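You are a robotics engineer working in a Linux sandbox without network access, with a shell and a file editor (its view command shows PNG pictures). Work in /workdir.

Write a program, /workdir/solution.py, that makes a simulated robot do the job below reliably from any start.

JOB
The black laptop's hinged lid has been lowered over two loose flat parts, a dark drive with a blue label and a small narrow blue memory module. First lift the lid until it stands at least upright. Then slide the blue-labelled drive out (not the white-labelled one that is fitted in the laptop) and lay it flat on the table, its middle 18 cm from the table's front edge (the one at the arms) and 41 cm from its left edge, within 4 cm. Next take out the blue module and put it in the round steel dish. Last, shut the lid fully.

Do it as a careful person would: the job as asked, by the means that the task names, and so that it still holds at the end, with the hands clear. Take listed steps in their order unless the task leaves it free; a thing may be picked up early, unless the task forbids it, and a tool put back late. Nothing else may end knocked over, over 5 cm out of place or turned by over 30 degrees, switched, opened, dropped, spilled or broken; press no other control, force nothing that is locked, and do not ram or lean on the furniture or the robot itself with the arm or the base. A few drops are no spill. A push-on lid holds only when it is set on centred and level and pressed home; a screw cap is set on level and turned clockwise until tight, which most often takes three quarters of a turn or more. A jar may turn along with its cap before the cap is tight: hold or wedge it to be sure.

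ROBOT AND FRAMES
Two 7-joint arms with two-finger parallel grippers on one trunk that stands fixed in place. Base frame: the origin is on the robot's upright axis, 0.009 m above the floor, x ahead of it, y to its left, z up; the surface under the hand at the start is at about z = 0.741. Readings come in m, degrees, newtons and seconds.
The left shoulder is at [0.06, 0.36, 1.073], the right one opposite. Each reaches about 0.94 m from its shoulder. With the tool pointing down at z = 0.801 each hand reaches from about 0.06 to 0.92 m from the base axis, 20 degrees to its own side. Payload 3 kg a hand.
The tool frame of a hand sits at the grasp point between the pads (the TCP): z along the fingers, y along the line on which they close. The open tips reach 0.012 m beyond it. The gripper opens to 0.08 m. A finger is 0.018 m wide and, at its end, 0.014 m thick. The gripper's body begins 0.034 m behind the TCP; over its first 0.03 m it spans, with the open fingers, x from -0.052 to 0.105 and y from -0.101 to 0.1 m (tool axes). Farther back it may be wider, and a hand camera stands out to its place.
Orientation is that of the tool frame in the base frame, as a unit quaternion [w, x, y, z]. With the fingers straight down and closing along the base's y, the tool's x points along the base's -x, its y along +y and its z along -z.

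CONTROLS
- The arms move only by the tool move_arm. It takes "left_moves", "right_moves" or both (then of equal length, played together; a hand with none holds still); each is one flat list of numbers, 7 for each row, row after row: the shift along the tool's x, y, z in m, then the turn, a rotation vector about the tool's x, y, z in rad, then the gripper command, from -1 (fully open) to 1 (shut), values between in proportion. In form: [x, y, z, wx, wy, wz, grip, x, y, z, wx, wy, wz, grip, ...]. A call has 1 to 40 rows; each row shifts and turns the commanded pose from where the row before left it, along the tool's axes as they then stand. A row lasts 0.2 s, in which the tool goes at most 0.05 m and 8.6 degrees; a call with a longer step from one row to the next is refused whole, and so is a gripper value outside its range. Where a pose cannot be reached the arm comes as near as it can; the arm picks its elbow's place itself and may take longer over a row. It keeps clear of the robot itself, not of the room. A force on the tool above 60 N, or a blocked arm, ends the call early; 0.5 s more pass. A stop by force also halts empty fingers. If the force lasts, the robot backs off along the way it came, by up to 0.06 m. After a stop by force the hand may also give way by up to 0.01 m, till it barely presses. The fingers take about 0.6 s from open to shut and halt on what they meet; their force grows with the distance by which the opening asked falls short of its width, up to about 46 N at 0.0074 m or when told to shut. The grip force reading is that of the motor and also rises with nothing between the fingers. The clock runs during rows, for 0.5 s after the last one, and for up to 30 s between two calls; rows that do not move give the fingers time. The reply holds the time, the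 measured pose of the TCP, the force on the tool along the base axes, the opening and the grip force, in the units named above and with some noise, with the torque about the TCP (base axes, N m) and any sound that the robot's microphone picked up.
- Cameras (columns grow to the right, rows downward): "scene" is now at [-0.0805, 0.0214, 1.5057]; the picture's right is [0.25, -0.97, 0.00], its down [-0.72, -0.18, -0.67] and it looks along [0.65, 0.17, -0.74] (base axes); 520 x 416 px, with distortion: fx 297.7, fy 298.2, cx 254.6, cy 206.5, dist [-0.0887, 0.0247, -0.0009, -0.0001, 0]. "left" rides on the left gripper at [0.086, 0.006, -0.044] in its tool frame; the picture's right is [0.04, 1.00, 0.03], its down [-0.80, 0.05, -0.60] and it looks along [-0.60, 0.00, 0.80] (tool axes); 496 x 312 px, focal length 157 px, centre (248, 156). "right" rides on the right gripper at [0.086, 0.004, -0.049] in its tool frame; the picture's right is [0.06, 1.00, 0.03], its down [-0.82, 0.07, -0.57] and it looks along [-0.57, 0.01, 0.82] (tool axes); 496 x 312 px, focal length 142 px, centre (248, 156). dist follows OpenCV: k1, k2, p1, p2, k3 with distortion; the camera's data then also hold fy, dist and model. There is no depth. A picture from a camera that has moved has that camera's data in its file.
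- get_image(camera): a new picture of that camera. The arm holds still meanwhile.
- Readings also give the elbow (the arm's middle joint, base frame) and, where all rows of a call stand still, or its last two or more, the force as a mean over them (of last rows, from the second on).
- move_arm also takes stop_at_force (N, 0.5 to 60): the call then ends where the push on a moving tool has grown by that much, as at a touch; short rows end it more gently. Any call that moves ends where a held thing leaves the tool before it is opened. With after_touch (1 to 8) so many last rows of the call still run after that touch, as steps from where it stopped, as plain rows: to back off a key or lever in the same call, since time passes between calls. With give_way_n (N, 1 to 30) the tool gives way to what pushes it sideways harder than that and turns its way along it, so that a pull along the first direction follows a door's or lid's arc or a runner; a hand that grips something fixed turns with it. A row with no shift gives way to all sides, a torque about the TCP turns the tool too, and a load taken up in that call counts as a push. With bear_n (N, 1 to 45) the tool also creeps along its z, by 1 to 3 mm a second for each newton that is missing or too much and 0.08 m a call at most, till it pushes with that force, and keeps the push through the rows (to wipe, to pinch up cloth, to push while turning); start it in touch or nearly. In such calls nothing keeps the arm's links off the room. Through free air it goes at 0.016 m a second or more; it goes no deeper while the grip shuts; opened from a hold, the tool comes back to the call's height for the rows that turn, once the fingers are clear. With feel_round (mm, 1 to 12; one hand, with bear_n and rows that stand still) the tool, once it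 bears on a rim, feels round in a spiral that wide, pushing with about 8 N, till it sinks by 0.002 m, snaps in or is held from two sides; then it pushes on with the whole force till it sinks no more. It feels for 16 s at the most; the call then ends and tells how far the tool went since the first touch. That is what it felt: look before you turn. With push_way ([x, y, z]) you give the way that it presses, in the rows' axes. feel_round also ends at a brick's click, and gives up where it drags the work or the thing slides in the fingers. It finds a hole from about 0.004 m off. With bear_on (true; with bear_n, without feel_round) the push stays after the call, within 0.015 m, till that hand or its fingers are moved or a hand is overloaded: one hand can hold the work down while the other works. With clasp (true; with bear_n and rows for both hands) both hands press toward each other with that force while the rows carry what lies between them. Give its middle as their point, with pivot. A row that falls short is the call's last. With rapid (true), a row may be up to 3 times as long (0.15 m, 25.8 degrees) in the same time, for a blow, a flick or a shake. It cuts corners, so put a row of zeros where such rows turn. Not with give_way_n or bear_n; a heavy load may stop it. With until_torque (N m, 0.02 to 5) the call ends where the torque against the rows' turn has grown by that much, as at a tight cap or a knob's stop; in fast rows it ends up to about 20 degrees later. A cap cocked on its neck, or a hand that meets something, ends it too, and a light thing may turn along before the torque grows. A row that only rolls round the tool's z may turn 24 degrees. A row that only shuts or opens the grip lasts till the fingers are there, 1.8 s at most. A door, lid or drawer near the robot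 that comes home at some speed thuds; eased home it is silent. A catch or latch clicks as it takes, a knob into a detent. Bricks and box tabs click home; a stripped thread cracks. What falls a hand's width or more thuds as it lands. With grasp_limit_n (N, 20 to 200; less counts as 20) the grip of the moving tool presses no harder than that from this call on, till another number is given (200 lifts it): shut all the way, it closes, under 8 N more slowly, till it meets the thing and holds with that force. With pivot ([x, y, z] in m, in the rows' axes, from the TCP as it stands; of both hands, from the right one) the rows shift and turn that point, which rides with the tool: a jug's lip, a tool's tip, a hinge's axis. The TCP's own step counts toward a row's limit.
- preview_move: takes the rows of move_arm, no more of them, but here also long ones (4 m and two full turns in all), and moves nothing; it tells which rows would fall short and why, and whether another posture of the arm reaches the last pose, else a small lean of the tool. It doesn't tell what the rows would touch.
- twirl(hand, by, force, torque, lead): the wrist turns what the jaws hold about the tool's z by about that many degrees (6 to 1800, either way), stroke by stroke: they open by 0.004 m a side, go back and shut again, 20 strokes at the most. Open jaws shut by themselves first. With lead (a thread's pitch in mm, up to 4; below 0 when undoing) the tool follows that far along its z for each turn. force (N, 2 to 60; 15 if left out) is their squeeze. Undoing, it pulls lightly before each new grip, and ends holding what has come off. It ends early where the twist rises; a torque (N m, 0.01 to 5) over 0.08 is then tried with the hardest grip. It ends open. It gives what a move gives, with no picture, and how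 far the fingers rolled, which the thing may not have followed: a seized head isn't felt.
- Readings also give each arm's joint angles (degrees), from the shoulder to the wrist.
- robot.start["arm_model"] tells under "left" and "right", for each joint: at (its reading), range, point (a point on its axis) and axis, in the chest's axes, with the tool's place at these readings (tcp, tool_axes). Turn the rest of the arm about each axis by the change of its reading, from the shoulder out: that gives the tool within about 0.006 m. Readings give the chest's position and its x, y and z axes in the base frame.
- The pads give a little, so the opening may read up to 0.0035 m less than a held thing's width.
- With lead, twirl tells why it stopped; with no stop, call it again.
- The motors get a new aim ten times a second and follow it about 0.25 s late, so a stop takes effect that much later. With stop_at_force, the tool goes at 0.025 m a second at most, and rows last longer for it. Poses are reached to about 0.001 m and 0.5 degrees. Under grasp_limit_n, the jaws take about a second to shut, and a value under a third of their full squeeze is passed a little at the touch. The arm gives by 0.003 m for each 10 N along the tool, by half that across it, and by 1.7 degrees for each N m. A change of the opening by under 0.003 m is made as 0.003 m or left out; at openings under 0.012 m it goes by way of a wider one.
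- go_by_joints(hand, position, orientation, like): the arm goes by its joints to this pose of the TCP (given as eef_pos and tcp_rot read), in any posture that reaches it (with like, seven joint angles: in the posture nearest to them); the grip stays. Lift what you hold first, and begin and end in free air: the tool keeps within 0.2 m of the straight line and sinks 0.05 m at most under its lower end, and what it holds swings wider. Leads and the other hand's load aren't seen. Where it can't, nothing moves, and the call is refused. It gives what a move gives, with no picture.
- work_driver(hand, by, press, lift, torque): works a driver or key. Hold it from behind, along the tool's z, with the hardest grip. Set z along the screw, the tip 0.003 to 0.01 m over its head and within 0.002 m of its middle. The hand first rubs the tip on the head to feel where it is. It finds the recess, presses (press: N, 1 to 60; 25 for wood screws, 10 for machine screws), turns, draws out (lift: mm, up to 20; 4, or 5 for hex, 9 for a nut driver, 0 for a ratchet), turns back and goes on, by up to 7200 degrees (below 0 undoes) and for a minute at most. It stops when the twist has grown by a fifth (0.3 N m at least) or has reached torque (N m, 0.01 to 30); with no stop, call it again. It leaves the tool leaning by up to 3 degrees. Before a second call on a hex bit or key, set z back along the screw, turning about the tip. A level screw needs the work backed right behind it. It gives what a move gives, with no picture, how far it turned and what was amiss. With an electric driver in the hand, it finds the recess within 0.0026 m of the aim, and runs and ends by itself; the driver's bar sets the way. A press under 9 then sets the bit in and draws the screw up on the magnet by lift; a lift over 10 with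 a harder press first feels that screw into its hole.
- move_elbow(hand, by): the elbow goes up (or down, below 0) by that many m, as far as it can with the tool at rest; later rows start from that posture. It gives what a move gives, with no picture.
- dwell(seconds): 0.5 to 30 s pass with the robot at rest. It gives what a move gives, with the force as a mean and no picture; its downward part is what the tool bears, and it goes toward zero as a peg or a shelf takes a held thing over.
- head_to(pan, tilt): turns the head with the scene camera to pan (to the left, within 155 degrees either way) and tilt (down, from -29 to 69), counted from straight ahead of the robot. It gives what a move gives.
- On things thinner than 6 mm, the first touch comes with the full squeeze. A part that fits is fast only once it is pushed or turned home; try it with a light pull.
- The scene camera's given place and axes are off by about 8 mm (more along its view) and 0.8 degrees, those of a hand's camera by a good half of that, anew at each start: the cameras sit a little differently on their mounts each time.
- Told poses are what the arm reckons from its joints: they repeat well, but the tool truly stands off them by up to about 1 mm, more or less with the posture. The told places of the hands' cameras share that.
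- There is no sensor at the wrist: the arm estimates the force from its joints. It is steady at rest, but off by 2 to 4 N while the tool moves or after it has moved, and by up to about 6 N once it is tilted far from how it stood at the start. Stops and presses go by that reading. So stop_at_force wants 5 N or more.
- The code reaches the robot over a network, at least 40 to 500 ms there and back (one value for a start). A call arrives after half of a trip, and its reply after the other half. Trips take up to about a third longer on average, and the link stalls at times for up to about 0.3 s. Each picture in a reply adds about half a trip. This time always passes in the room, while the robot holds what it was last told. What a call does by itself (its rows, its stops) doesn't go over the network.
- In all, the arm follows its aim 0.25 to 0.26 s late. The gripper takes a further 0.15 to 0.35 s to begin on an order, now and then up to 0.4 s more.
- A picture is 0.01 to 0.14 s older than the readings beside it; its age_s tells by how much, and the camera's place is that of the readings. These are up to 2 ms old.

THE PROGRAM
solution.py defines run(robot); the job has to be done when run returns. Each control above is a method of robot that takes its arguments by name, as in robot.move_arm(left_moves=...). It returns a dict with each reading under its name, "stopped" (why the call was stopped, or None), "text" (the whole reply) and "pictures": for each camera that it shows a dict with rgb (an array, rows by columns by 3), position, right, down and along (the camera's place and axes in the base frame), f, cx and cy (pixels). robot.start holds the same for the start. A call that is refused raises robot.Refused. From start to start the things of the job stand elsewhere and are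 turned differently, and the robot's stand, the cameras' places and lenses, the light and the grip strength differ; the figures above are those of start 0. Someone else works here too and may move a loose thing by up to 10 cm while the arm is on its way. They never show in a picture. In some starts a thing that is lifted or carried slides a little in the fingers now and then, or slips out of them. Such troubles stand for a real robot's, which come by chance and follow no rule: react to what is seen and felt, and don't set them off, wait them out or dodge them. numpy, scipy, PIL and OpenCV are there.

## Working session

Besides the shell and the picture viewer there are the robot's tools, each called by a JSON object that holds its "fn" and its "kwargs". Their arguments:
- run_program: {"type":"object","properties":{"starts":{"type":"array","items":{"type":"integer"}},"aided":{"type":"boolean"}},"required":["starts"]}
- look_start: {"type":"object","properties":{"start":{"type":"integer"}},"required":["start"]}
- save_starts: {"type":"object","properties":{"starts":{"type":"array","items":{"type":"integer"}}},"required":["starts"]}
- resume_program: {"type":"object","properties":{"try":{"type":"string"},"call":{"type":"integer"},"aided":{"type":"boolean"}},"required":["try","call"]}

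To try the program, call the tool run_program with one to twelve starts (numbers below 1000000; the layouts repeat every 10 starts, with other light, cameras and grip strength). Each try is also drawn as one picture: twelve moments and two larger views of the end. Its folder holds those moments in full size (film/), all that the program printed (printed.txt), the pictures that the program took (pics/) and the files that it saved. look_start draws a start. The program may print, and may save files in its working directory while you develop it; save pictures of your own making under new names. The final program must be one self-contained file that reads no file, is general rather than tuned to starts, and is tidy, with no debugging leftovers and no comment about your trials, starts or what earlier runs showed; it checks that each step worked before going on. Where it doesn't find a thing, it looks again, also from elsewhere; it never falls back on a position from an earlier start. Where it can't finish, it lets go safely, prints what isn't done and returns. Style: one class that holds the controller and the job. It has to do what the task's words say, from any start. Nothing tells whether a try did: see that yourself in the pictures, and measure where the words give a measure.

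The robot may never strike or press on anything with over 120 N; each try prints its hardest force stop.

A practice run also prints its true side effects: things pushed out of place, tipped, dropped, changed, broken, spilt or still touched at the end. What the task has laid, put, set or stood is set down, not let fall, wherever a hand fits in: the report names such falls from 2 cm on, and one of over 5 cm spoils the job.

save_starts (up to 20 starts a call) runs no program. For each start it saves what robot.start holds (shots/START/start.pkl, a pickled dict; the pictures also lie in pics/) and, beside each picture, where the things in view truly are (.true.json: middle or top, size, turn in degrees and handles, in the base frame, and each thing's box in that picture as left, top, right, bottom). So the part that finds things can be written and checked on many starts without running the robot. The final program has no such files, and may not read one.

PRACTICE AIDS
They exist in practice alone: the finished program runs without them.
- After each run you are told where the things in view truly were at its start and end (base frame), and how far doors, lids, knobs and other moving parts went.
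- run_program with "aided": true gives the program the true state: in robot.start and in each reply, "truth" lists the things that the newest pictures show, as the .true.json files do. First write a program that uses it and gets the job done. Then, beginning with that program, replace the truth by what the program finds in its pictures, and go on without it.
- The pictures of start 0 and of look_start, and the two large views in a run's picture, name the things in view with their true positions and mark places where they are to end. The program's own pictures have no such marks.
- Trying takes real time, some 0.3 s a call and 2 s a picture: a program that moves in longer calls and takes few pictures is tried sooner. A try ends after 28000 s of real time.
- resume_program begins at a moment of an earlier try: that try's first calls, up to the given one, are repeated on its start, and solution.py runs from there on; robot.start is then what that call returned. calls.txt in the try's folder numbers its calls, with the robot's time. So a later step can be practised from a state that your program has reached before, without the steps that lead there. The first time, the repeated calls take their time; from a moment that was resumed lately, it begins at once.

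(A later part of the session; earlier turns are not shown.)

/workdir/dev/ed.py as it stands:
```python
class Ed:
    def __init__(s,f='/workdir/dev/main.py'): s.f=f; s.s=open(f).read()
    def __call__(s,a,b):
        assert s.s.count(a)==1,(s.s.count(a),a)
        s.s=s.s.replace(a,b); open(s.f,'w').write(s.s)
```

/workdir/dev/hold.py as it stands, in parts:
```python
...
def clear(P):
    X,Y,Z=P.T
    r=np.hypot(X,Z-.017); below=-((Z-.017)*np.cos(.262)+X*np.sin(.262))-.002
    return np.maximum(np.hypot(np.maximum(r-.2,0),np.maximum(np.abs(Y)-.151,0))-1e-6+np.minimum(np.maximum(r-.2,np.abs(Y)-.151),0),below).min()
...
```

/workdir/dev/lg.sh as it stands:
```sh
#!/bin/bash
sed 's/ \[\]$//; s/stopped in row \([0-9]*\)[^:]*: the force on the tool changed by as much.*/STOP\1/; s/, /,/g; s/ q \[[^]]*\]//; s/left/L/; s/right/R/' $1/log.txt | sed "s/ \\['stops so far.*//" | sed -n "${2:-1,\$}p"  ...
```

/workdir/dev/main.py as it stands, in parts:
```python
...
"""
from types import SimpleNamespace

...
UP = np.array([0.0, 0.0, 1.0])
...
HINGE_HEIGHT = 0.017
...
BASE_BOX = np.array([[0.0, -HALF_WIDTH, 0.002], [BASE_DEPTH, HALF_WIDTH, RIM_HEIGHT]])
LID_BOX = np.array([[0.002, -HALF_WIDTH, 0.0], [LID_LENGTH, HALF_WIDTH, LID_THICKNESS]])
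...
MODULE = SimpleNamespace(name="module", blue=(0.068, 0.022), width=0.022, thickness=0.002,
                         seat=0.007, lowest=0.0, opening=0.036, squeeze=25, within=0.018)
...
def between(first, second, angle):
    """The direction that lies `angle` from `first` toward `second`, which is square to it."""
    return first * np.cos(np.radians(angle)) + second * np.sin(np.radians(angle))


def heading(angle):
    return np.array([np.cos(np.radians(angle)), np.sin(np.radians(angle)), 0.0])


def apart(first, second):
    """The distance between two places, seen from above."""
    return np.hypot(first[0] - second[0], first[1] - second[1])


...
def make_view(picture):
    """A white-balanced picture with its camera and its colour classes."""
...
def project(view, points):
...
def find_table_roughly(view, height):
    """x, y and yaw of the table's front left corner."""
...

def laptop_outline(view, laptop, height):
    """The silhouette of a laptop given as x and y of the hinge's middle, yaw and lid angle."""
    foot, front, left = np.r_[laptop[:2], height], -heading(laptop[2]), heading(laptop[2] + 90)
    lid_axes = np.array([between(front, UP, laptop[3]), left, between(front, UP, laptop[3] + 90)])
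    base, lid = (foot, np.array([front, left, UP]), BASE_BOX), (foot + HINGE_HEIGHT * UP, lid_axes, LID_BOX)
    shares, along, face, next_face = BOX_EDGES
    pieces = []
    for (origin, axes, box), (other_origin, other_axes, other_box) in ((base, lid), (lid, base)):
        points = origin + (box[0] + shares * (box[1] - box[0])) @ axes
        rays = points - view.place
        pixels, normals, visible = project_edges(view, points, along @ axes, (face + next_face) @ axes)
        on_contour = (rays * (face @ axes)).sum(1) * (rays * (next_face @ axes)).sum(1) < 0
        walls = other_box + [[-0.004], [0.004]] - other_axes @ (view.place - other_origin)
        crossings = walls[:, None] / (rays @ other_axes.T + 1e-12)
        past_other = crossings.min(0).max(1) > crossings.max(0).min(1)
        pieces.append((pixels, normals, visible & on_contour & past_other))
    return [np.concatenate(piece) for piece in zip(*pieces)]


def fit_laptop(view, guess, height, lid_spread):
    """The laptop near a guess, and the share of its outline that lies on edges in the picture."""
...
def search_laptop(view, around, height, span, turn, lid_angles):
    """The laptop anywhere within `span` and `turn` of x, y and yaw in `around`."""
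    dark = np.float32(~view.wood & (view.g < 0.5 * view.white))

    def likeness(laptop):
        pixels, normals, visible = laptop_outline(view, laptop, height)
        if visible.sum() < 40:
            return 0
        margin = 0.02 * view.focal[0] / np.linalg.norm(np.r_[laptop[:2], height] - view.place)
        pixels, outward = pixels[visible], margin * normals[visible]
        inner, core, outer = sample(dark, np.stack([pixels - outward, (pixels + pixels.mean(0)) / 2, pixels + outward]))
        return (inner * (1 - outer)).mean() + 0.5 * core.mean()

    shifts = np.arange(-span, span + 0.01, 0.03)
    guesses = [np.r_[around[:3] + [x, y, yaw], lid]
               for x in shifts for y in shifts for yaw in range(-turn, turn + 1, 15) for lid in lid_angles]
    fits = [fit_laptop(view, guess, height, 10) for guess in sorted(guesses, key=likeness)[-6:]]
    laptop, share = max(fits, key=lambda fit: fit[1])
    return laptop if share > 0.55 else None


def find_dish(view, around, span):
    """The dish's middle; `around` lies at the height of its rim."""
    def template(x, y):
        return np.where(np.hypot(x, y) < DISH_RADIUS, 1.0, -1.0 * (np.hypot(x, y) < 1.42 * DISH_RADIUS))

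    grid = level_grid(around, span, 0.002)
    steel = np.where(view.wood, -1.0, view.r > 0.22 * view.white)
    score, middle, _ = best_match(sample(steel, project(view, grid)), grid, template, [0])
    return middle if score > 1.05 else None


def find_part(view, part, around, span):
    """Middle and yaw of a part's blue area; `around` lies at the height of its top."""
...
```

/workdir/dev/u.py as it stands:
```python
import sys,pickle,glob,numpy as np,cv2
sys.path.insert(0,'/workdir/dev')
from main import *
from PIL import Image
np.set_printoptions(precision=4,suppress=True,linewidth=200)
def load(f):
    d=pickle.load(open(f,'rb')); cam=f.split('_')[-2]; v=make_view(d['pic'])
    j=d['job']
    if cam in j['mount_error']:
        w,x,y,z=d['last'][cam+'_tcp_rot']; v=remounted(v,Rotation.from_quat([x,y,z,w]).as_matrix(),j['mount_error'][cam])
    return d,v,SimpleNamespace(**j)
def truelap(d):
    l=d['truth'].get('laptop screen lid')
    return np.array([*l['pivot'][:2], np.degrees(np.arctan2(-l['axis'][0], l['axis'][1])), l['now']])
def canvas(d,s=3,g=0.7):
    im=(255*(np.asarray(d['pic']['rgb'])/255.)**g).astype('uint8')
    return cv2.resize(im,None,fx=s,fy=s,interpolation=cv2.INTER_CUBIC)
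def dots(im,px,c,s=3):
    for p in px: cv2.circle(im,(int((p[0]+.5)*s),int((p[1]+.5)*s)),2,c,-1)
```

```bash
cd /workdir && for s in 19 10 7 12; do echo == $s; grep -v '^ t' runs/012_start$s/log.txt | grep -v '^see\|^lean' | cut -c1-130; done
```

```text
== 19
survey 0.743 [ 0.4945 -0.1265  0.743 ] [0.5019 0.137  0.765 ] [0.403, -0.416, 0.743]
inspect p4 left [ 0.8896 -0.039   9.0018 15.2918] err [-1.4 -4.  -0.2  0.3] share 0.73
confirm p5 True err [-0.5 -2.1 -0.1  0.3] share 0.69
press_on_rim left True tip11.8 [0.1, 8.3, 41.6] 0.08
swing_lid right True tip191.3 [-11.6, 0.0, -21.7] 0.0802
inspect p6 left [ 0.8909 -0.0292 11.9406 57.8725] err [-2.1 -3.2 -0.2  0.4] share 0.88
confirm p7 True err [ 0.2  0.6 -0.2  0.4] share 0.58
press_on_rim right True tip13.9 [-8.0, -4.6, 43.3] 0.08
swing_lid left True tip218.6 [-22.7, -3.5, 1.3] 0.08
inspect p8 left [ 0.8992 -0.0353  9.6563 97.9387] err [-2.8 -4.3 -0.1  0. ] share 0.99
pick right True tip10.8 [-1.3, 0.1, 0.5] 0.069
carry right True tip33.1 [-0.6, -0.1, 0.5] 0.0688
pick left True tip9.6 [-0.5, 4.6, 1.3] 0.0209
carry left True tip33.0 [0.1, 0.2, -0.3] 0.0209
inspect p17 left [ 0.8995 -0.0335  9.6428 97.2623] err [-2.5 -2.5 -0.1 -0.6] share 1.0
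confirm p18 True err [-1.6 -0.  -0.  -0.6] share 0.35
press_on_rim right True tip13.6 [-5.6, -5.0, 42.2] 0.0796
swing_lid left True tip158.5 [12.2, 2.3, 15.8] 0.0802
lower_lid left True tip99.8 [-0.1, 0.9, -1.4] 0.08
inspect p19 left [ 0.8977 -0.0317 10.0941 46.3652] err [-2.3 -2.7 -0.3 46.4] share 0.66
lower_lid left True tip98.8 [-1.1, 1.7, -0.7] 0.08
inspect p20 left [ 0.8971 -0.0338  9.9586 33.0586] err [-2.9 -4.8 -0.4 33.1] share 0.66
lower_lid left True tip99.0 [0.8, 2.0, -0.9] 0.08
inspect p21 left [ 0.8969 -0.0329 10.0937 46.1935] err [-3.1 -3.9 -0.3 46.2] share 0.68
lower_lid left True tip98.9 [-0.3, 0.7, -0.2] 0.08
inspect p22 left [ 0.8977 -0.0318  9.9495 32.9251] err [-2.3 -2.8 -0.5 32.9] share 0.67
== 10
survey 0.7407 [0.4477 0.0167 0.7407] [0.3109 0.2308 0.7627] [0.43, -0.286, 0.741]
inspect p4 left [ 0.8134  0.2121 31.911  13.7453] err [-1.6  2.1 -0.  -1.3] share 0.98
confirm p5 True err [ 0.6  3.   0.4 -1.3] share 0.78
press_on_rim left True tip12.4 [-8.1, 8.9, 42.5] 0.08
swing_lid right True tip205.9 [-3.4, 0.9, -8.1] 0.08
inspect p6 left [ 0.8137  0.2108 32.209  65.4728] err [-2.3  1.8  0.3 -0.4] share 0.92
confirm p7 True err [-0.2  0.6  0.1 -0.4] share 0.62
press_on_rim right True tip13.9 [-5.9, -4.1, 43.5] 0.08
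swing_lid left True tip216.6 [-7.7, -2.9, 0.8] 0.08
inspect p8 left [  0.8122   0.2131  33.1424 102.1881] err [-4.8  3.1  1.2 -1.1] share 0.81
pick left True tip11.1 [0.0, 1.0, 1.2] 0.0688
carry left True tip33.3 [-1.1, 1.2, -1.1] 0.0688
pick left True tip8.0 [-1.1, 3.4, 0.2] 0.0211
carry left False tip31.1 [0.2, 1.7, -0.9] 0.0158
pick left True tip14.1 [-0.8, 1.4, 0.5] 0.0211
carry left True tip33.5 [0.4, 0.9, -1.0] 0.0211
pick left False tip45.1 [0.0, 1.4, 1.2] 0.0378
inspect p28 left [  0.8133   0.2125  33.1078 102.4488] err [-3.7  2.5  1.2 -1.1] share 0.95
confirm p29 True err [ 0.3  0.2  0.2 -1.1] share 0.48
press_on_rim right True tip14.1 [-6.7, -3.6, 43.1] 0.08
swing_lid left True tip152.7 [-1.7, 3.9, 8.2] 0.08
lower_lid left True tip100.1 [-0.2, 0.3, -1.4] 0.08
inspect p30 left [ 0.8154  0.2109 32.2081 24.7468] err [-1.6  0.9  0.3 24.7] share 0.72
lower_lid left True tip100.3 [-0.8, 0.9, -0.4] 0.08
inspect p31 left [ 0.815   0.2108 32.2308 23.5152] err [-2.   0.8  0.3 23.5] share 0.74
lower_lid left True tip99.8 [-0.4, 1.5, -0.7] 0.08
inspect p32 left [ 0.8153  0.2108 32.1887 24.1835] err [-1.7  0.8  0.2 24.2] share 0.73
lower_lid left True tip100.7 [0.3, 1.2, -0.8] 0.08
inspect p33 left [ 0.8153  0.2111 32.2549 23.9936] err [-1.7  1.1  0.3 24. ] share 0.73
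== 7
survey 0.7493 [ 0.4924 -0.0339  0.7493] [0.484  0.152  0.7713] [0.434, -0.339, 0.749]
inspect p4 left [ 0.8795  0.0543  0.3839 15.2075] err [1.5 4.3 1.  0.2] share 0.92
confirm p5 True err [2.2 1.1 1.1 0.2] share 0.88
press_on_rim left True tip10.5 [2.3, 2.4, 40.6] 0.0801
swing_lid right True tip195.5 [-11.0, -2.1, -20.0] 0.0801
inspect p6 left [ 0.883   0.0622  2.7745 60.5951] err [1.  5.2 1.1 0.1] share 0.7
confirm p7 True err [ 0.5 -2.  -0.6  0.1] share 0.62
press_on_rim right True tip13.8 [-3.7, -11.1, 42.8] 0.0801
swing_lid left True tip219.2 [-15.6, -2.8, 3.6] 0.0801
inspect p8 left [  0.884    0.0624   2.4403 101.5005] err [ 1.   4.4  1.3 -0.9] share 0.98
pick right True tip10.8 [0.0, -1.5, 0.5] 0.0689
carry right True tip32.5 [-0.5, 0.2, 0.0] 0.0689
pick left True tip8.0 [1.4, -0.9, 2.1] 0.021
carry left False tip33.4 [1.2, 0.1, 0.3] 0.0162
pick left True tip-0.1 [-1.8, 1.0, 1.0] 0.021
carry left True tip33.2 [-0.8, 0.2, 1.2] 0.021
inspect p20 left [  0.8841   0.062    2.4345 101.7453] err [ 1.1  4.   1.3 -0.8] share 0.98
confirm p21 True err [ 1.  -2.4 -0.3 -0.8] share 0.51
press_on_rim right True tip14.3 [-2.1, -8.8, 42.0] 0.0798
swing_lid left True tip159.2 [9.5, -3.5, 18.7] 0.0801
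lower_lid left True tip98.0 [-0.3, 0.9, 1.9] 0.0801
inspect p22 left [ 0.8828  0.0648  2.6984 17.234 ] err [ 1.8  4.8  1.  17.2] share 0.73
lower_lid left True tip98.0 [-1.1, -1.5, -0.5] 0.0801
inspect p23 left [ 0.8825  0.0643  2.6655 18.7339] err [ 1.5  4.3  0.9 18.7] share 0.82
lower_lid left True tip98.2 [0.7, 0.9, 0.0] 0.0801
inspect p24 left [ 0.8825  0.0642  2.6283 18.2771] err [ 1.5  4.2  0.9 18.3] share 0.79
lower_lid left True tip98.0 [0.1, 1.5, -0.2] 0.0801
inspect p25 left [ 0.8829  0.0645  2.7221 18.4178] err [ 1.9  4.5  1.  18.4] share 0.78
== 12
survey 0.7497 [ 0.4789 -0.0825  0.7497] [0.5023 0.2306 0.7717] [0.388, -0.373, 0.749]
inspect p4 left [ 0.8809 -0.0086  1.4158 15.7856] err [-1.1 -0.6 -0.3  0.8] share 0.97
confirm p5 True err [-1.2 -0.2 -0.3  0.8] share 0.88
press_on_rim left True tip11.2 [2.0, 1.8, 40.5] 0.0801
swing_lid right True tip207.7 [-2.4, 3.2, 1.2] 0.0801
inspect p6 right [ 0.8776 -0.01    1.505  65.1506] err [-3.4 -2.  -0.2  0.3] share 0.79
confirm p7 True err [-1.7 -0.7  0.   0.3] share 0.62
press_on_rim left True tip13.2 [-4.9, 4.3, 42.0] 0.0801
swing_lid right True tip216.7 [-0.7, -0.5, 1.6] 0.0801
inspect p8 left [  0.8801  -0.0078   2.1341 103.1828] err [-1.9  0.2  0.4 -0.3] share 0.95
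pick right True tip11.6 [0.9, 0.0, 2.0] 0.0691
carry right True tip33.7 [0.5, -0.1, 1.1] 0.0691
pick left True tip7.9 [0.4, -1.3, 2.3] 0.0209
carry left True tip33.1 [-1.7, -2.7, 0.2] 0.0209
inspect p17 left [  0.8799  -0.0086   1.9517 103.3987] err [-2.1 -0.6  0.2 -0.2] share 0.95
confirm p18 True err [-0.9  1.2  0.3 -0.2] share 0.48
press_on_rim right True tip13.8 [-4.2, -9.1, 40.9] 0.0801
swing_lid left True tip147.8 [2.3, 0.1, 3.5] 0.0799
lower_lid left True tip98.2 [-1.1, -2.0, -0.5] 0.0796
inspect p19 left [ 0.8807 -0.0081  1.7538 15.1929] err [-1.3 -0.1  0.  15.2] share 0.71
lower_lid left True tip98.8 [-0.7, -0.9, -0.2] 0.0796
inspect p20 left [ 0.8819 -0.0074  1.8229 15.7024] err [-0.1  0.6  0.1 15.7] share 0.7
lower_lid left True tip99.1 [-1.4, -1.2, 1.4] 0.0796
inspect p21 left [ 0.8808 -0.0081  1.7697 15.4804] err [-1.2 -0.1  0.1 15.5] share 0.71
lower_lid left True tip99.1 [-0.8, -1.1, 0.0] 0.0796
inspect p22 left [ 0.8811 -0.0079  1.8125 14.9754] err [-0.9  0.1  0.1 15. ] share 0.7
```

```bash
cd /workdir && python - <<'E'
import sys; sys.path.insert(0,'dev')
from ed import Ed
e=Ed()
e("walls = other_box + [[-0.004], [0.004]] - other_axes","walls = other_box + [[-0.001], [0.001]] - other_axes")
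E
cat > dev/tl.py <<'E'
from u import *
import re,time,main
for r in sys.argv[1:]:
    o=[]
    for l in open(r+'/log.txt'):
        m=re.match(r'inspect p(\d+)',l)
        if not m: continue
        f=glob.glob(f'{r}/p{int(m[1]):02d}_*')[0]; d,v,j=load(f)
        t=truelap(d) if d['truth'] else j.laptop
        t0=time.time()
        l=search_laptop(v,t+[.012,-.015,3,0],j.table,0.03,0,range(0,121,8))
        o.append(f'p{m[1]}@{t[3]:.0f}:'+('None' if l is None else str(np.round((l-t)*[1e3,1e3,1,1],1))+'%.2f'%fit_laptop(v,l,j.table,10)[1]))
    print(r,*o[:5],'%.1fs'%(time.time()-t0))
E
python dev/tl.py runs/012_*; grep -n "module" runs/012_start10/log.txt | head -3;  bash dev/lg.sh runs/012_start10 '78,165' 170
```

```text
runs/012_start10 p4@15:[-1.8  1.6 -0.2 -1.2]0.98 p6@66:[ -2.1   2.2   0.3 -77.7]0.57 p8@103:[  -3.2    2.9    0.3 -115. ]0.55 p28@104:[-3.6  2.5  1.1 -1. ]0.66 p30@-0:[-1.   1.3  0.2 -2.4]0.95 0.5s
runs/012_start12 p4@15:[-1.  -0.6 -0.3  0.8]0.97 p6@65:None p8@104:[-1.8  0.2  0.4 -0.3]0.66 p17@104:[-2.1 -0.5  0.3 -0.2]0.67 p19@-0:[-0.4 -0.5 -0.2 -0.3]0.89 0.5s
runs/012_start19 p4@15:[-1.  -3.9 -0.2  0.2]1.00 p6@58:[ -2.   -3.7  -0.4 -64.6]0.68 p8@98:[-2.8 -4.3 -0.1  0. ]0.70 p17@98:[-2.6 -2.4 -0.1 -0.6]0.70 p19@-0:[-1.5 -2.7 -0.4 -0.1]0.95 0.6s
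runs/012_start7 p4@15:[1.5 4.2 0.9 0.3]0.93 p6@60:[  1.    4.7   0.8 -70.4]0.67 p8@102:[ 1.1  4.5  1.3 -1. ]0.69 p20@102:[ 1.1  4.   1.3 -0.8]0.69 p22@-0:[ 2.1  4.6  0.9 -0. ]0.90 0.6s
79:see p13 module (array([0.7038, 0.2185, 0.7497]), 19.4) [[0.703, 0.221, 0.749], -161.0, 2] dish [0.3109 0.2308]
83:see p14 module (array([0.7027, 0.2198, 0.7497]), 18.9) [[0.703, 0.221, 0.749], -161.0, 2] dish [0.3109 0.2308]
93:see p15 module None [[0.613, 0.162, 0.756], -160.0, 6] dish [0.3109 0.2308]
 t171.3 l p[0.6536 0.1092 0.8606] tip107.9 F[-0.3,0.3,-1.3] w0.0797  
see p13 module (array([0.7038,0.2185,0.7497]),19.4) [[0.703,0.221,0.749],-161.0,2] dish [0.3109 0.2308]
 t173.4 l p[0.6181 0.1626 0.8501] tip97.4 F[-0.3,-0.8,-0.5] w0.036  
lean_to_reach L 0 tip97.4 [-0.3,-0.8,-0.5] 0.036
 t175.0 l p[0.7025 0.218  0.7974] tip44.7 F[0.6,1.6,0.0] w0.036  
see p14 module (array([0.7027,0.2198,0.7497]),18.9) [[0.703,0.221,0.749],-161.0,2] dish [0.3109 0.2308]
 t176.6 l p[0.7036 0.2201 0.7795] tip26.8 F[-0.8,1.5,-0.2] w0.036  
 t181.1 l p[0.7033 0.2201 0.7606] tip7.9 F[0.0,0.4,0.4] w0.036 stop_at_force TOUCH 
 t182.7 l p[0.7033 0.22   0.7606] tip7.9 F[-0.3,0.5,0.7] w0.036 stop_at_force TOUCH 
 t185.0 l p[0.7031 0.2205 0.7607] tip8.0 F[-1.1,3.4,0.2] w0.0211 grasp_limit_n  
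pick L True tip8.0 [-1.1,3.4,0.2] 0.0211
 t187.9 l p[0.5972 0.1503 0.7838] tip31.1 F[0.2,1.7,-0.9] w0.0158 stopped in row 12 (L hand): the held thing left the tool; the commanded pose is now the measured one 
carry L False tip31.1 [0.2,1.7,-0.9] 0.0158
 t189.0 l p[0.5974 0.1503 0.8224] tip69.7 F[1.2,1.9,-1.1] w0.0  
 t190.5 l p[0.597  0.1505 0.8211] tip68.4 F[0.3,1.1,0.0] w0.0797  
see p15 module None [[0.613,0.162,0.756],-160.0,6] dish [0.3109 0.2308]
 t192.5 l p[0.6532 0.1084 0.8609] tip108.2 F[-1.1,0.4,-0.1] w0.0797  
see p16 module (array([0.6171,0.1636,0.7497]),22.2) [[0.613,0.162,0.756],-160.0,4] dish [0.3109 0.2308]
 t194.5 l p[0.6165 0.1642 0.8508] tip98.1 F[0.0,1.5,0.1] w0.0499  
lean_to_reach L 0 tip98.1 [0.0,1.5,0.1] 0.0499
 t195.9 l p[0.6177 0.1636 0.7974] tip44.7 F[-0.6,1.9,1.0] w0.0378  
see p17 module (array([0.6183,0.1618,0.7497]),17.2) [[0.613,0.162,0.756],-160.0,0] dish [0.3109 0.2308]
 t197.5 l p[0.6181 0.1616 0.7788] tip26.1 F[1.4,2.2,0.8] w0.0378  
 t200.9 l p[0.6184 0.1617 0.7668] tip14.1 F[-0.6,1.0,-0.4] w0.0347 stop_at_force TOUCH 
 t202.4 l p[0.6183 0.1616 0.7668] tip14.1 F[-0.3,1.0,0.0] w0.0347 stop_at_force TOUCH 
 t204.6 l p[0.6183 0.1618 0.7668] tip14.1 F[-0.8,1.4,0.5] w0.0211 grasp_limit_n  
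pick L True tip14.1 [-0.8,1.4,0.5] 0.0211
 t210.1 l p[0.3107 0.2309 0.7862] tip33.5 F[0.4,1.5,-0.9] w0.0211  
 t211.5 l p[0.3096 0.2307 0.7862] tip33.5 F[0.4,0.9,-1.0] w0.0211  
carry L True tip33.5 [0.4,0.9,-1.0] 0.0211
 t217.0 l p[0.3088 0.2308 0.7603] tip7.6 F[-0.5,0.5,1.9] w0.0211 stop_at_force TOUCH 
 t218.3 l p[0.3088 0.2308 0.7603] tip7.6 F[-0.5,0.6,0.1] w0.0211 stop_at_force TOUCH 
 t220.2 l p[0.3089 0.231  0.7607] tip8.0 F[0.0,0.7,0.7] w0.036  
 t221.8 l p[0.3089 0.2308 0.8222] tip69.5 F[0.5,1.3,0.7] w0.036  
 t223.6 l p[0.3093 0.2311 0.821 ] tip68.3 F[0.4,0.9,0.0] w0.0797  
see p19 module (array([0.4645,0.0417,0.7427]),177.9) [[0.304,0.225,0.746],-164.0,0] dish [0.3129 0.2248]
 t226.1 l p[0.4648 0.0403 0.8503] tip97.6 F[0.6,2.4,-0.1] w0.0378  
lean_to_reach L 0 tip97.6 [0.6,2.4,-0.1] 0.0378
 t227.5 l p[0.4652 0.0431 0.7978] tip45.1 F[0.0,1.4,1.2] w0.0378  
see p20 module None [[0.304,0.225,0.746],-164.0,0] dish [0.3129 0.2248]
pick L False tip45.1 [0.0,1.4,1.2] 0.0378
 t229.0 l p[0.464  0.0427 0.8224] tip69.7 F[0.1,1.4,-0.2] w0.0378  
 t231.2 l p[0.4644 0.0414 0.8204] tip67.7 F[-0.2,0.2,1.4] w0.08  
see p21 module None [[0.304,0.225,0.746],-164.0,0] dish [0.3129 0.2248]
 t233.7 l p[0.6534 0.1092 0.8625] tip109.8 F[-0.5,0.8,-0.2] w0.08  
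see p22 module None [[0.304,0.225,0.746],-164.0,0] dish [0.3129 0.2248]
 t235.7 l p[0.6148 0.1677 0.8608] tip108.1 F[-0.6,1.7,0.6] w0.08  
see p23 module None [[0.304,0.225,0.746],-164.0,0] dish [0.3129 0.2248]
 t238.0 l p[0.692  0.051  0.8599] tip107.2 F[0.7,0.7,0.6] w0.08  
see p24 module None [[0.304,0.225,0.746],-164.0,0] dish [0.3129 0.2248]
 t240.2 l p[0.6445 0.1037 0.8204] tip67.7 F[0.7,2.3,-0.7] w0.08  
see p25 module None [[0.304,0.225,0.746],-164.0,0] dish [0.3129 0.2248]
 t242.1 l p[0.5696 0.0539 0.8915] tip138.8 F[0.2,1.7,0.9] w0.08  
see p26 module None [[0.304,0.225,0.746],-164.0,0] dish [0.3129 0.2248]
 t245.0 l p[0.3126 0.2248 0.8898] tip137.1 F[1.3,1.4,0.2] w0.08  
see p27 module (array([0.3037,0.2226,0.7467]),16.9) [[0.304,0.225,0.746],-164.0,0] dish [0.3129 0.2248]
 t248.8 l p[0.5132 0.3401 1.0112] tip258.5 F[-1.5,1.5,-0.9] w0.08  
inspect p28 L [  0.8133   0.2125  33.1078 102.4488] err [-3.7  2.5  1.2 -1.1] share 0.95
 t253.6 r p[0.6776 0.0582 0.807 ] tip54.3 F[0.0,1.7,-0.9] w0.08  
confirm p29 True err [ 0.3  0.2  0.2 -1.1] share 0.48
 t255.3 r p[0.6785 0.0585 0.774 ] tip21.3 F[0.1,1.4,-0.1] w0.08  
 t258.2 r p[0.6782 0.0584 0.7672] tip14.5 F[-0.2,2.0,0.9] w0.08 stop_at_force TOUCH 
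 t259.7 r p[0.6781 0.0584 0.7672] tip14.5 F[-0.5,2.0,0.8] w0.08 stop_at_force TOUCH 
 t262.4 r p[0.6781 0.0584 0.7668] tip14.1 F[-6.7,-3.6,43.1] w0.08 bear_n bear_on  
press_on_rim R True tip14.1 [-6.7,-3.6,43.1] 0.08
 t264.7 l p[0.7782 0.2981 0.9471] tip194.4 F[-2.8,0.2,-0.9] w0.08  
 t266.4 l p[0.8147 0.2974 0.9138] tip161.1 F[-2.3,-0.5,0.5] w0.08  
 t268.6 l p[0.7688 0.2685 0.9243] tip171.6 F[3.5,3.3,0.0] w0.08  
 t270.7 l p[0.7254 0.2414 0.9221] tip169.4 F[2.8,3.9,3.9] w0.08  
 t272.9 l p[0.6831 0.2146 0.9054] tip152.7 F[-1.7,3.9,8.2] w0.08  
swing_lid L True tip152.7 [-1.7,3.9,8.2] 0.08
 t273.7 r p[0.6794 0.0584 0.7671] tip14.4 F[-1.7,1.4,4.4] w0.08 stopped in row 1 (L hand): the arm was blocked (hand on something outside); the commanded pose is now the 
 t274.7 r p[0.6794 0.0585 0.7672] tip14.5 F[0.2,3.3,0.9] w0.08 stopped in row 2 (R hand): the arm was blocked (hand on something outside); the commanded pose is now the  
 t275.6 r p[0.6793 0.0584 0.7672] tip14.5 F[0.0,3.0,0.2] w0.08 stopped in row 1 (R hand): the arm was blocked (hand on something outside); the commanded pose is now the  
 t276.5 r p[0.6794 0.0584 0.7672] tip14.5 F[-0.1,3.1,0.3] w0.08 stopped in row 1 (R hand): the arm was blocked (hand on something outside); the commanded pose is now the 
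 t277.4 r p[0.6794 0.0584 0.7672] tip14.5 F[0.0,3.2,0.2] w0.08 stopped in row 1 (R hand): the arm was blocked (hand on something outside); the commanded pose is now the  
 t278.3 r p[0.6793 0.0584 0.7672] tip14.5 F[0.4,3.2,0.2] w0.08 stopped in row 1 (R hand): the arm was blocked (hand on something outside); the commanded pose is now the  
 t279.6 r p[ 0.6611 -0.019   0.8469] tip94.2 F[0.3,2.5,-0.6] w0.08  
 t283.0 r p[ 0.4199 -0.3997  1.0705] tip317.8 F[0.3,1.9,-0.9] w0.08  
 t288.7 l p[0.5973 0.155  0.7899] tip37.2 F[1.3,4.2,4.1] w0.08  
 t293.2 l p[0.5963 0.1539 0.7736] tip20.9 F[-1.9,1.0,2.4] w0.08 stop_at_force TOUCH 
 t295.4 l p[0.5964 0.154  0.7736] tip20.9 F[-1.0,1.7,2.0] w0.08 stop_at_force TOUCH 
 t297.0 l p[0.5973 0.1552 0.8528] tip100.1 F[-0.2,0.3,-1.4] w0.08  
lower_lid L True tip100.1 [-0.2,0.3,-1.4] 0.08
 t299.1 l p[0.5213 0.3447 1.0098] tip257.1 F[1.5,1.2,-0.1] w0.08  
inspect p30 L [ 0.8154  0.2109 32.2081 24.7468] err [-1.6  0.9  0.3 24.7] share 0.72
 t302.1 l p[0.6015 0.1693 0.9035] tip150.8 F[0.7,-0.4,-1.6] w0.08  
 t303.8 l p[0.6177 0.1722 0.8568] tip104.1 F[-1.0,1.5,-1.5] w0.08  
```

```bash
cd /workdir && python - <<'E'
import sys; sys.path.insert(0,'dev')
from ed import Ed
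e=Ed()
e("walls = other_box + [[-0.001], [0.001]] - other_axes","walls = other_box + [[-0.003, 0, -0.004], [0, 0, 0.004]] - other_axes")
E
python dev/tl.py runs/012_*
cat > dev/vb.py <<'E'
from u import *
ims=[]
for f in sys.argv[1:]:
    d,v,j=load(f); a=canvas(d,1.5); b=a.copy()
    m=cv2.resize(v.blue.astype('uint8'),None,fx=1.5,fy=1.5)>0; b[m]=(255,0,255)
    ims.append(np.hstack([a,b]))
Image.fromarray(np.vstack(ims)).save('/workdir/dev/m.png')
E
python dev/vb.py runs/012_start10/p{15,19}_*
```

```text
runs/012_start10 p4@15:[-1.8  1.6 -0.2 -1.2]0.99 p6@66:[-2.3  1.8  0.3 -0.4]0.92 p8@103:[-4.6  3.2  1.1 -1.2]0.82 p28@104:[-3.6  2.5  1.1 -1. ]0.95 p30@-0:[-1.2  1.6  0.4 -2.5]0.80 0.5s
runs/012_start12 p4@15:[-1.  -0.8 -0.3  0.8]0.97 p6@65:[-3.4 -2.  -0.2  0.3]0.78 p8@104:[-1.8  0.2  0.4 -0.3]0.95 p17@104:[-2.  -0.6  0.2 -0.3]0.95 p19@-0:[-1.4  0.   0.1 -0.4]0.80 0.5s
runs/012_start19 p4@15:[-1.1 -3.7 -0.1  0.2]1.00 p6@58:[ -2.1  -3.4  -0.5 -63.9]0.68 p8@98:[-2.7 -4.3 -0.1  0. ]0.99 p17@98:[-2.6 -2.5 -0.1 -0.6]1.00 p19@-0:[-1.9 -2.7 -0.4 -0. ]0.90 0.6s
runs/012_start7 p4@15:[1.5 4.2 0.9 0.3]0.93 p6@60:[  1.    4.8   0.9 -69.6]0.72 p8@102:[ 1.   4.4  1.3 -0.9]0.98 p20@102:[ 1.1  3.9  1.3 -0.8]0.98 p22@-0:[ 1.8  4.9  1.  -0.1]0.82 0.5s
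```

View /workdir/dev/m.png

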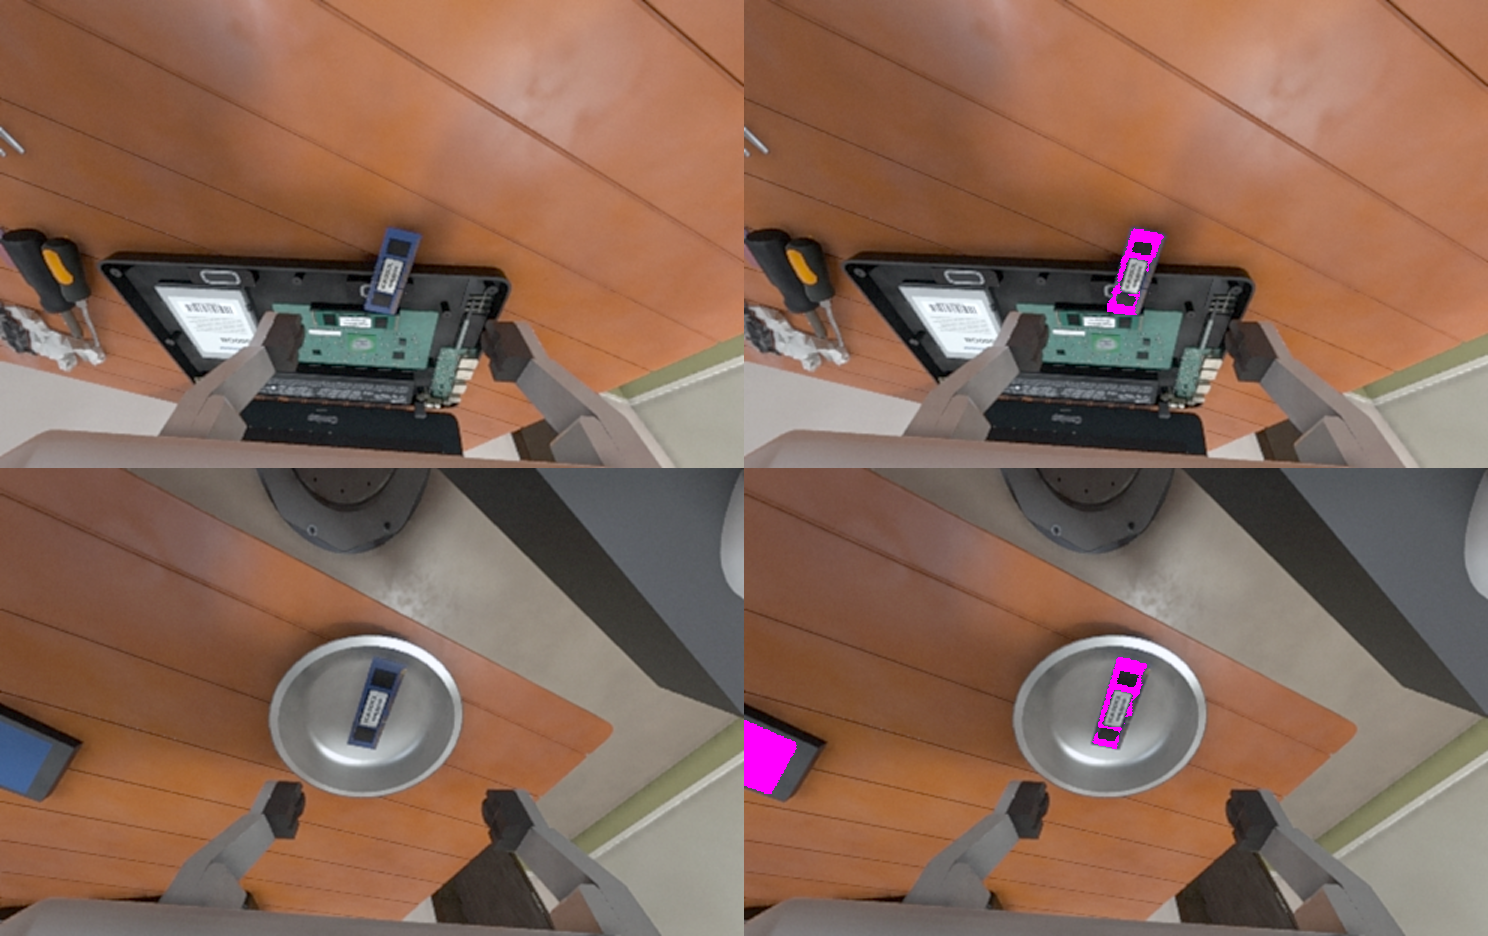

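```bash
cd /workdir && cp dev/main.py dev/main_v1.py && python - <<'E'
import sys; sys.path.insert(0,'dev')
from ed import Ed
e=Ed()
e('''def laptop_outline(view, laptop, height):
    """The silhouette of a laptop given as x and y of the hinge's middle, yaw and lid angle."""
    foot, front, left = np.r_[laptop[:2], height], -heading(laptop[2]), heading(laptop[2] + 90)
    lid_axes = np.array([between(front, UP, laptop[3]), left, between(front, UP, laptop[3] + 90)])
    base, lid = (foot, np.array([front, left, UP]), BASE_BOX), (foot + HINGE_HEIGHT * UP, lid_axes, LID_BOX)
''','''def laptop_boxes(laptop, height):
    """Origin, axes and box of base and lid, for a laptop given as x and y of the hinge, yaw and lid angle."""
    foot, front, left = np.r_[laptop[:2], height], -heading(laptop[2]), heading(laptop[2] + 90)
    lid_axes = np.array([between(front, UP, laptop[3]), left, between(front, UP, laptop[3] + 90)])
    return (foot, np.array([front, left, UP]), BASE_BOX), (foot + HINGE_HEIGHT * UP, lid_axes, LID_BOX)


def laptop_outline(view, laptop, height):
    """The edges of base and lid that are seen against the background."""
    base, lid = laptop_boxes(laptop, height)
''')
a=e.s.index('    dark = np.float32(~view.wood & (view.g < 0.5 * view.white))')
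b=e.s.index('def find_dish(')
e(e.s[a:b],'''    dark = np.where(~view.wood & (view.g < 0.5 * view.white), 1.0, -1.0)

    def covered_dark(laptop):
        cover = np.zeros(dark.shape, np.uint8)
        for origin, axes, box in laptop_boxes(laptop, height):
            corners = project(view, origin + np.array(list(product(*box.T))) @ axes)
            cv2.fillConvexPoly(cover, cv2.convexHull(np.int32(corners.clip(-3000, 3000).round())), 1)
        return dark[cover > 0].sum()

    def with_best_lid(base):
        return max((np.r_[base[:3], lid] for lid in lid_angles), key=covered_dark)

    shifts = np.arange(-span, span + 0.01, 0.03)
    guesses = [with_best_lid(around[:3] + change) for change in product(shifts, shifts, range(-turn, turn + 1, 15))]
    guesses.sort(key=covered_dark, reverse=True)
    fits = []
    while guesses and len(fits) < 8:
        rough, _ = fit_laptop(view, guesses[0], height, 10)
        fits.append(fit_laptop(view, with_best_lid(rough), height, 5))
        guesses = [guess for guess in guesses if apart(guess, guesses[0]) > 0.02]
    laptop, share = max(fits, key=lambda fit: fit[1])
    return laptop if share > 0.55 else None


''')
e('from types import','from itertools import product\nfrom types import')
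E
python dev/tl.py runs/012_*
cat > dev/ts.py <<'E'
from u import *
import json,time,main
def one(name,view,t):
    t0=time.time(); c=find_table_roughly(view,.741)
    p=np.r_[c[:2],0]+.5*heading(c[2])-.38*heading(c[2]+90)
    SH.clear()
    l=search_laptop(view,np.r_[p[:2],c[2]],.741,.27,45,[15])
    print(name,None if l is None else np.round((l-t)*[1e3,1e3,1,1]),'good',[round(float(s),2) for x,s in SH[1::2] if apart(x,t)<.05],'bad',[round(float(s),2) for x,s in SH[1::2] if apart(x,t)>=.05],'%.1fs'%(time.time()-t0))
SH=[];fl=main.fit_laptop
def f2(*a):
    r=fl(*a);SH.append(r);return r
main.fit_laptop=f2
if len(sys.argv)>1:
    for f in sys.argv[1:]:
        d,v,j=load(f); one(f,v,truelap(d))
else:
  for k in range(20):
    th={}
    for f in glob.glob(f'shots/{k}/**/*.true.json',recursive=True):
        t=json.load(open(f)); t=t.get('things',t) if isinstance(t,dict) else t
        for x in t: th[x['name']]=x
    st=pickle.load(open(f'shots/{k}/start.pkl','rb'))
    one(k,make_view(st['pictures']['scene']),truelap({'truth':th}))
E
python dev/ts.py; python dev/ts.py runs/012_*/p00*
python - <<'E'
import sys; sys.path.insert(0,'/workdir/dev')
from u import *
import main
er=main.enclosing_rectangle; bm=main.best_match
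def e2(p): r=er(p); print(r); return r
def b2(*a): r=bm(*a); print(r); return r
main.enclosing_rectangle=e2; main.best_match=b2
d,v,j=load(glob.glob('runs/012_start10/p15_*')[0])
print(find_part(v,MODULE,np.r_[.597,.15,j.table+.002],.22))
print(find_part(v,MODULE,np.r_[.62,.165,j.table+.009],.09))
E
```

```text
runs/012_start10 p4@15:[-1.8  1.7 -0.2 -1.2]0.99 p6@66:[-2.3  1.8  0.3 -0.4]0.92 p8@103:[-5.   3.1  1.2 -1.1]0.85 p28@104:[-3.6  2.5  1.1 -1.1]0.95 p30@-0:[-1.1  1.7  0.4 -2.6]0.80 1.0s
runs/012_start12 p4@15:[-1.  -0.8 -0.4  0.9]0.97 p6@65:[-3.4 -1.7 -0.2  0.2]0.78 p8@104:[-1.9  0.2  0.4 -0.3]0.95 p17@104:[-2.  -0.5  0.2 -0.3]0.95 p19@-0:[-1.4  0.1  0.1 -0.4]0.80 1.2s
runs/012_start19 p4@15:[-1.  -4.  -0.2  0.2]1.00 p6@58:[-2.  -3.2 -0.1  0.4]0.88 p8@98:[-2.8 -4.4 -0.1  0. ]0.99 p17@98:[-2.6 -2.4 -0.1 -0.7]1.00 p19@-0:[-1.8 -2.7 -0.3 -0.2]0.90 1.3s
runs/012_start7 p4@15:[1.6 4.1 0.9 0.2]0.93 p6@60:[1.  5.3 1.  0.1]0.69 p8@102:[ 1.   4.5  1.3 -0.9]0.98 p20@102:[ 1.1  3.9  1.3 -0.7]0.98 p22@-0:[ 1.8  4.9  1.  -0.1]0.82 1.1s
0 [18.  9.  0.  2.] good [0.97, 0.97, 0.97, 0.97, 0.97, 0.97, 0.97, 0.97] bad [] 1.9s
1 [12. 17.  1.  4.] good [0.95, 0.95, 0.95, 0.95, 0.95, 0.95, 0.95, 0.95] bad [] 1.9s
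2 [-1.  1. -1.  2.] good [1.0, 1.0, 1.0, 1.0, 1.0, 1.0, 1.0, 1.0] bad [] 1.6s
3 [ 26. -19.  -0.   8.] good [0.6, 0.61, 0.58, 0.6, 0.59, 0.57, 0.59, 0.6] bad [] 2.2s
4 [ 6.  2. -1.  4.] good [0.98, 0.98, 0.98, 0.98, 0.98, 0.98, 0.98, 0.98] bad [] 1.8s
5 [-10. -10.  -0.   2.] good [0.99, 0.99, 0.99, 0.99, 0.99, 0.99, 0.98, 0.99] bad [] 1.7s
6 [19. 32. -0.  1.] good [0.99, 0.99, 0.99, 0.99, 0.99, 0.99, 0.99, 0.99] bad [] 1.8s
7 [-0. -6. -0.  2.] good [1.0, 0.98, 1.0, 1.0, 1.0, 1.0, 1.0, 1.0] bad [] 1.7s
8 [29.  3.  0.  6.] good [0.94, 0.94, 0.94, 0.94, 0.94, 0.94, 0.94, 0.94] bad [] 2.1s
9 [ 36. -14.  -0.   4.] good [0.92, 0.92, 0.92, 0.92, 0.92, 0.92, 0.92, 0.92] bad [] 2.1s
10 [-22.   3.   0.  -2.] good [1.0, 1.0, 1.0, 1.0, 1.0, 1.0, 1.0, 1.0] bad [] 2.0s
11 [ 19. -18.  -1.   4.] good [0.94, 0.94, 0.93, 0.94, 0.94, 0.94, 0.94, 0.94] bad [] 2.0s
12 [-10.   6.   0.   1.] good [1.0, 1.0, 1.0, 1.0, 1.0, 1.0, 1.0, 1.0] bad [] 1.6s
13 [16. -8. -0.  3.] good [0.98, 0.98, 0.98, 0.98, 0.98, 0.98, 0.98, 0.98] bad [] 1.9s
14 [24. 16. -0.  7.] good [0.85, 0.83, 0.85, 0.84, 0.84, 0.84, 0.83, 0.84] bad [] 2.1s
15 [28. 14.  2.  4.] good [0.97, 0.97, 0.97, 0.97, 0.97, 0.97, 0.97, 0.97] bad [] 1.9s
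16 [ 5. 10. -0.  1.] good [0.98, 0.98, 0.98, 0.98, 0.98, 0.98, 0.98, 0.98] bad [] 1.8s
17 [40. -4. -1.  8.] good [0.81, 0.81, 0.79, 0.8, 0.78, 0.81, 0.8, 0.8] bad [] 2.2s
18 [-0.  5. -1.  1.] good [1.0, 1.0, 1.0, 1.0, 1.0, 1.0, 1.0, 1.0] bad [] 1.7s
19 [20.  8.  1.  0.] good [1.0, 1.0, 1.0, 1.0, 1.0, 1.0, 1.0, 1.0] bad [] 1.7s
runs/012_start10/p00_scene_x.pkl [-21.   6.   0.  -1.] good [1.0, 1.0, 0.99, 1.0, 0.99, 1.0, 1.0, 1.0] bad [] 2.1s
runs/012_start12/p00_scene_x.pkl [-10.   6.   0.   1.] good [1.0, 1.0, 1.0, 1.0, 1.0, 1.0, 1.0, 1.0] bad [] 1.6s
runs/012_start19/p00_scene_x.pkl [21. 10.  0.  0.] good [1.0, 1.0, 1.0, 1.0, 1.0, 1.0, 1.0, 1.0] bad [] 1.7s
runs/012_start7/p00_scene_x.pkl [-4. -4. -0.  1.] good [1.0, 1.0, 1.0, 1.0, 1.0, 1.0, 1.0, 1.0] bad [] 1.7s
(np.float32(0.22690466), array([0.589 , 0.154 , 0.7427]), 20)
(array([0.6074, 0.1605]), array([0.0478, 0.0225]), 17.020524978637695)
None
(np.float32(0.29476765), array([0.62  , 0.163 , 0.7497]), 20)
(array([0.6204, 0.1636]), array([0.0817, 0.0246]), 21.661151885986328)
(array([0.6204, 0.1636, 0.7497]), 21.661151885986328)
```

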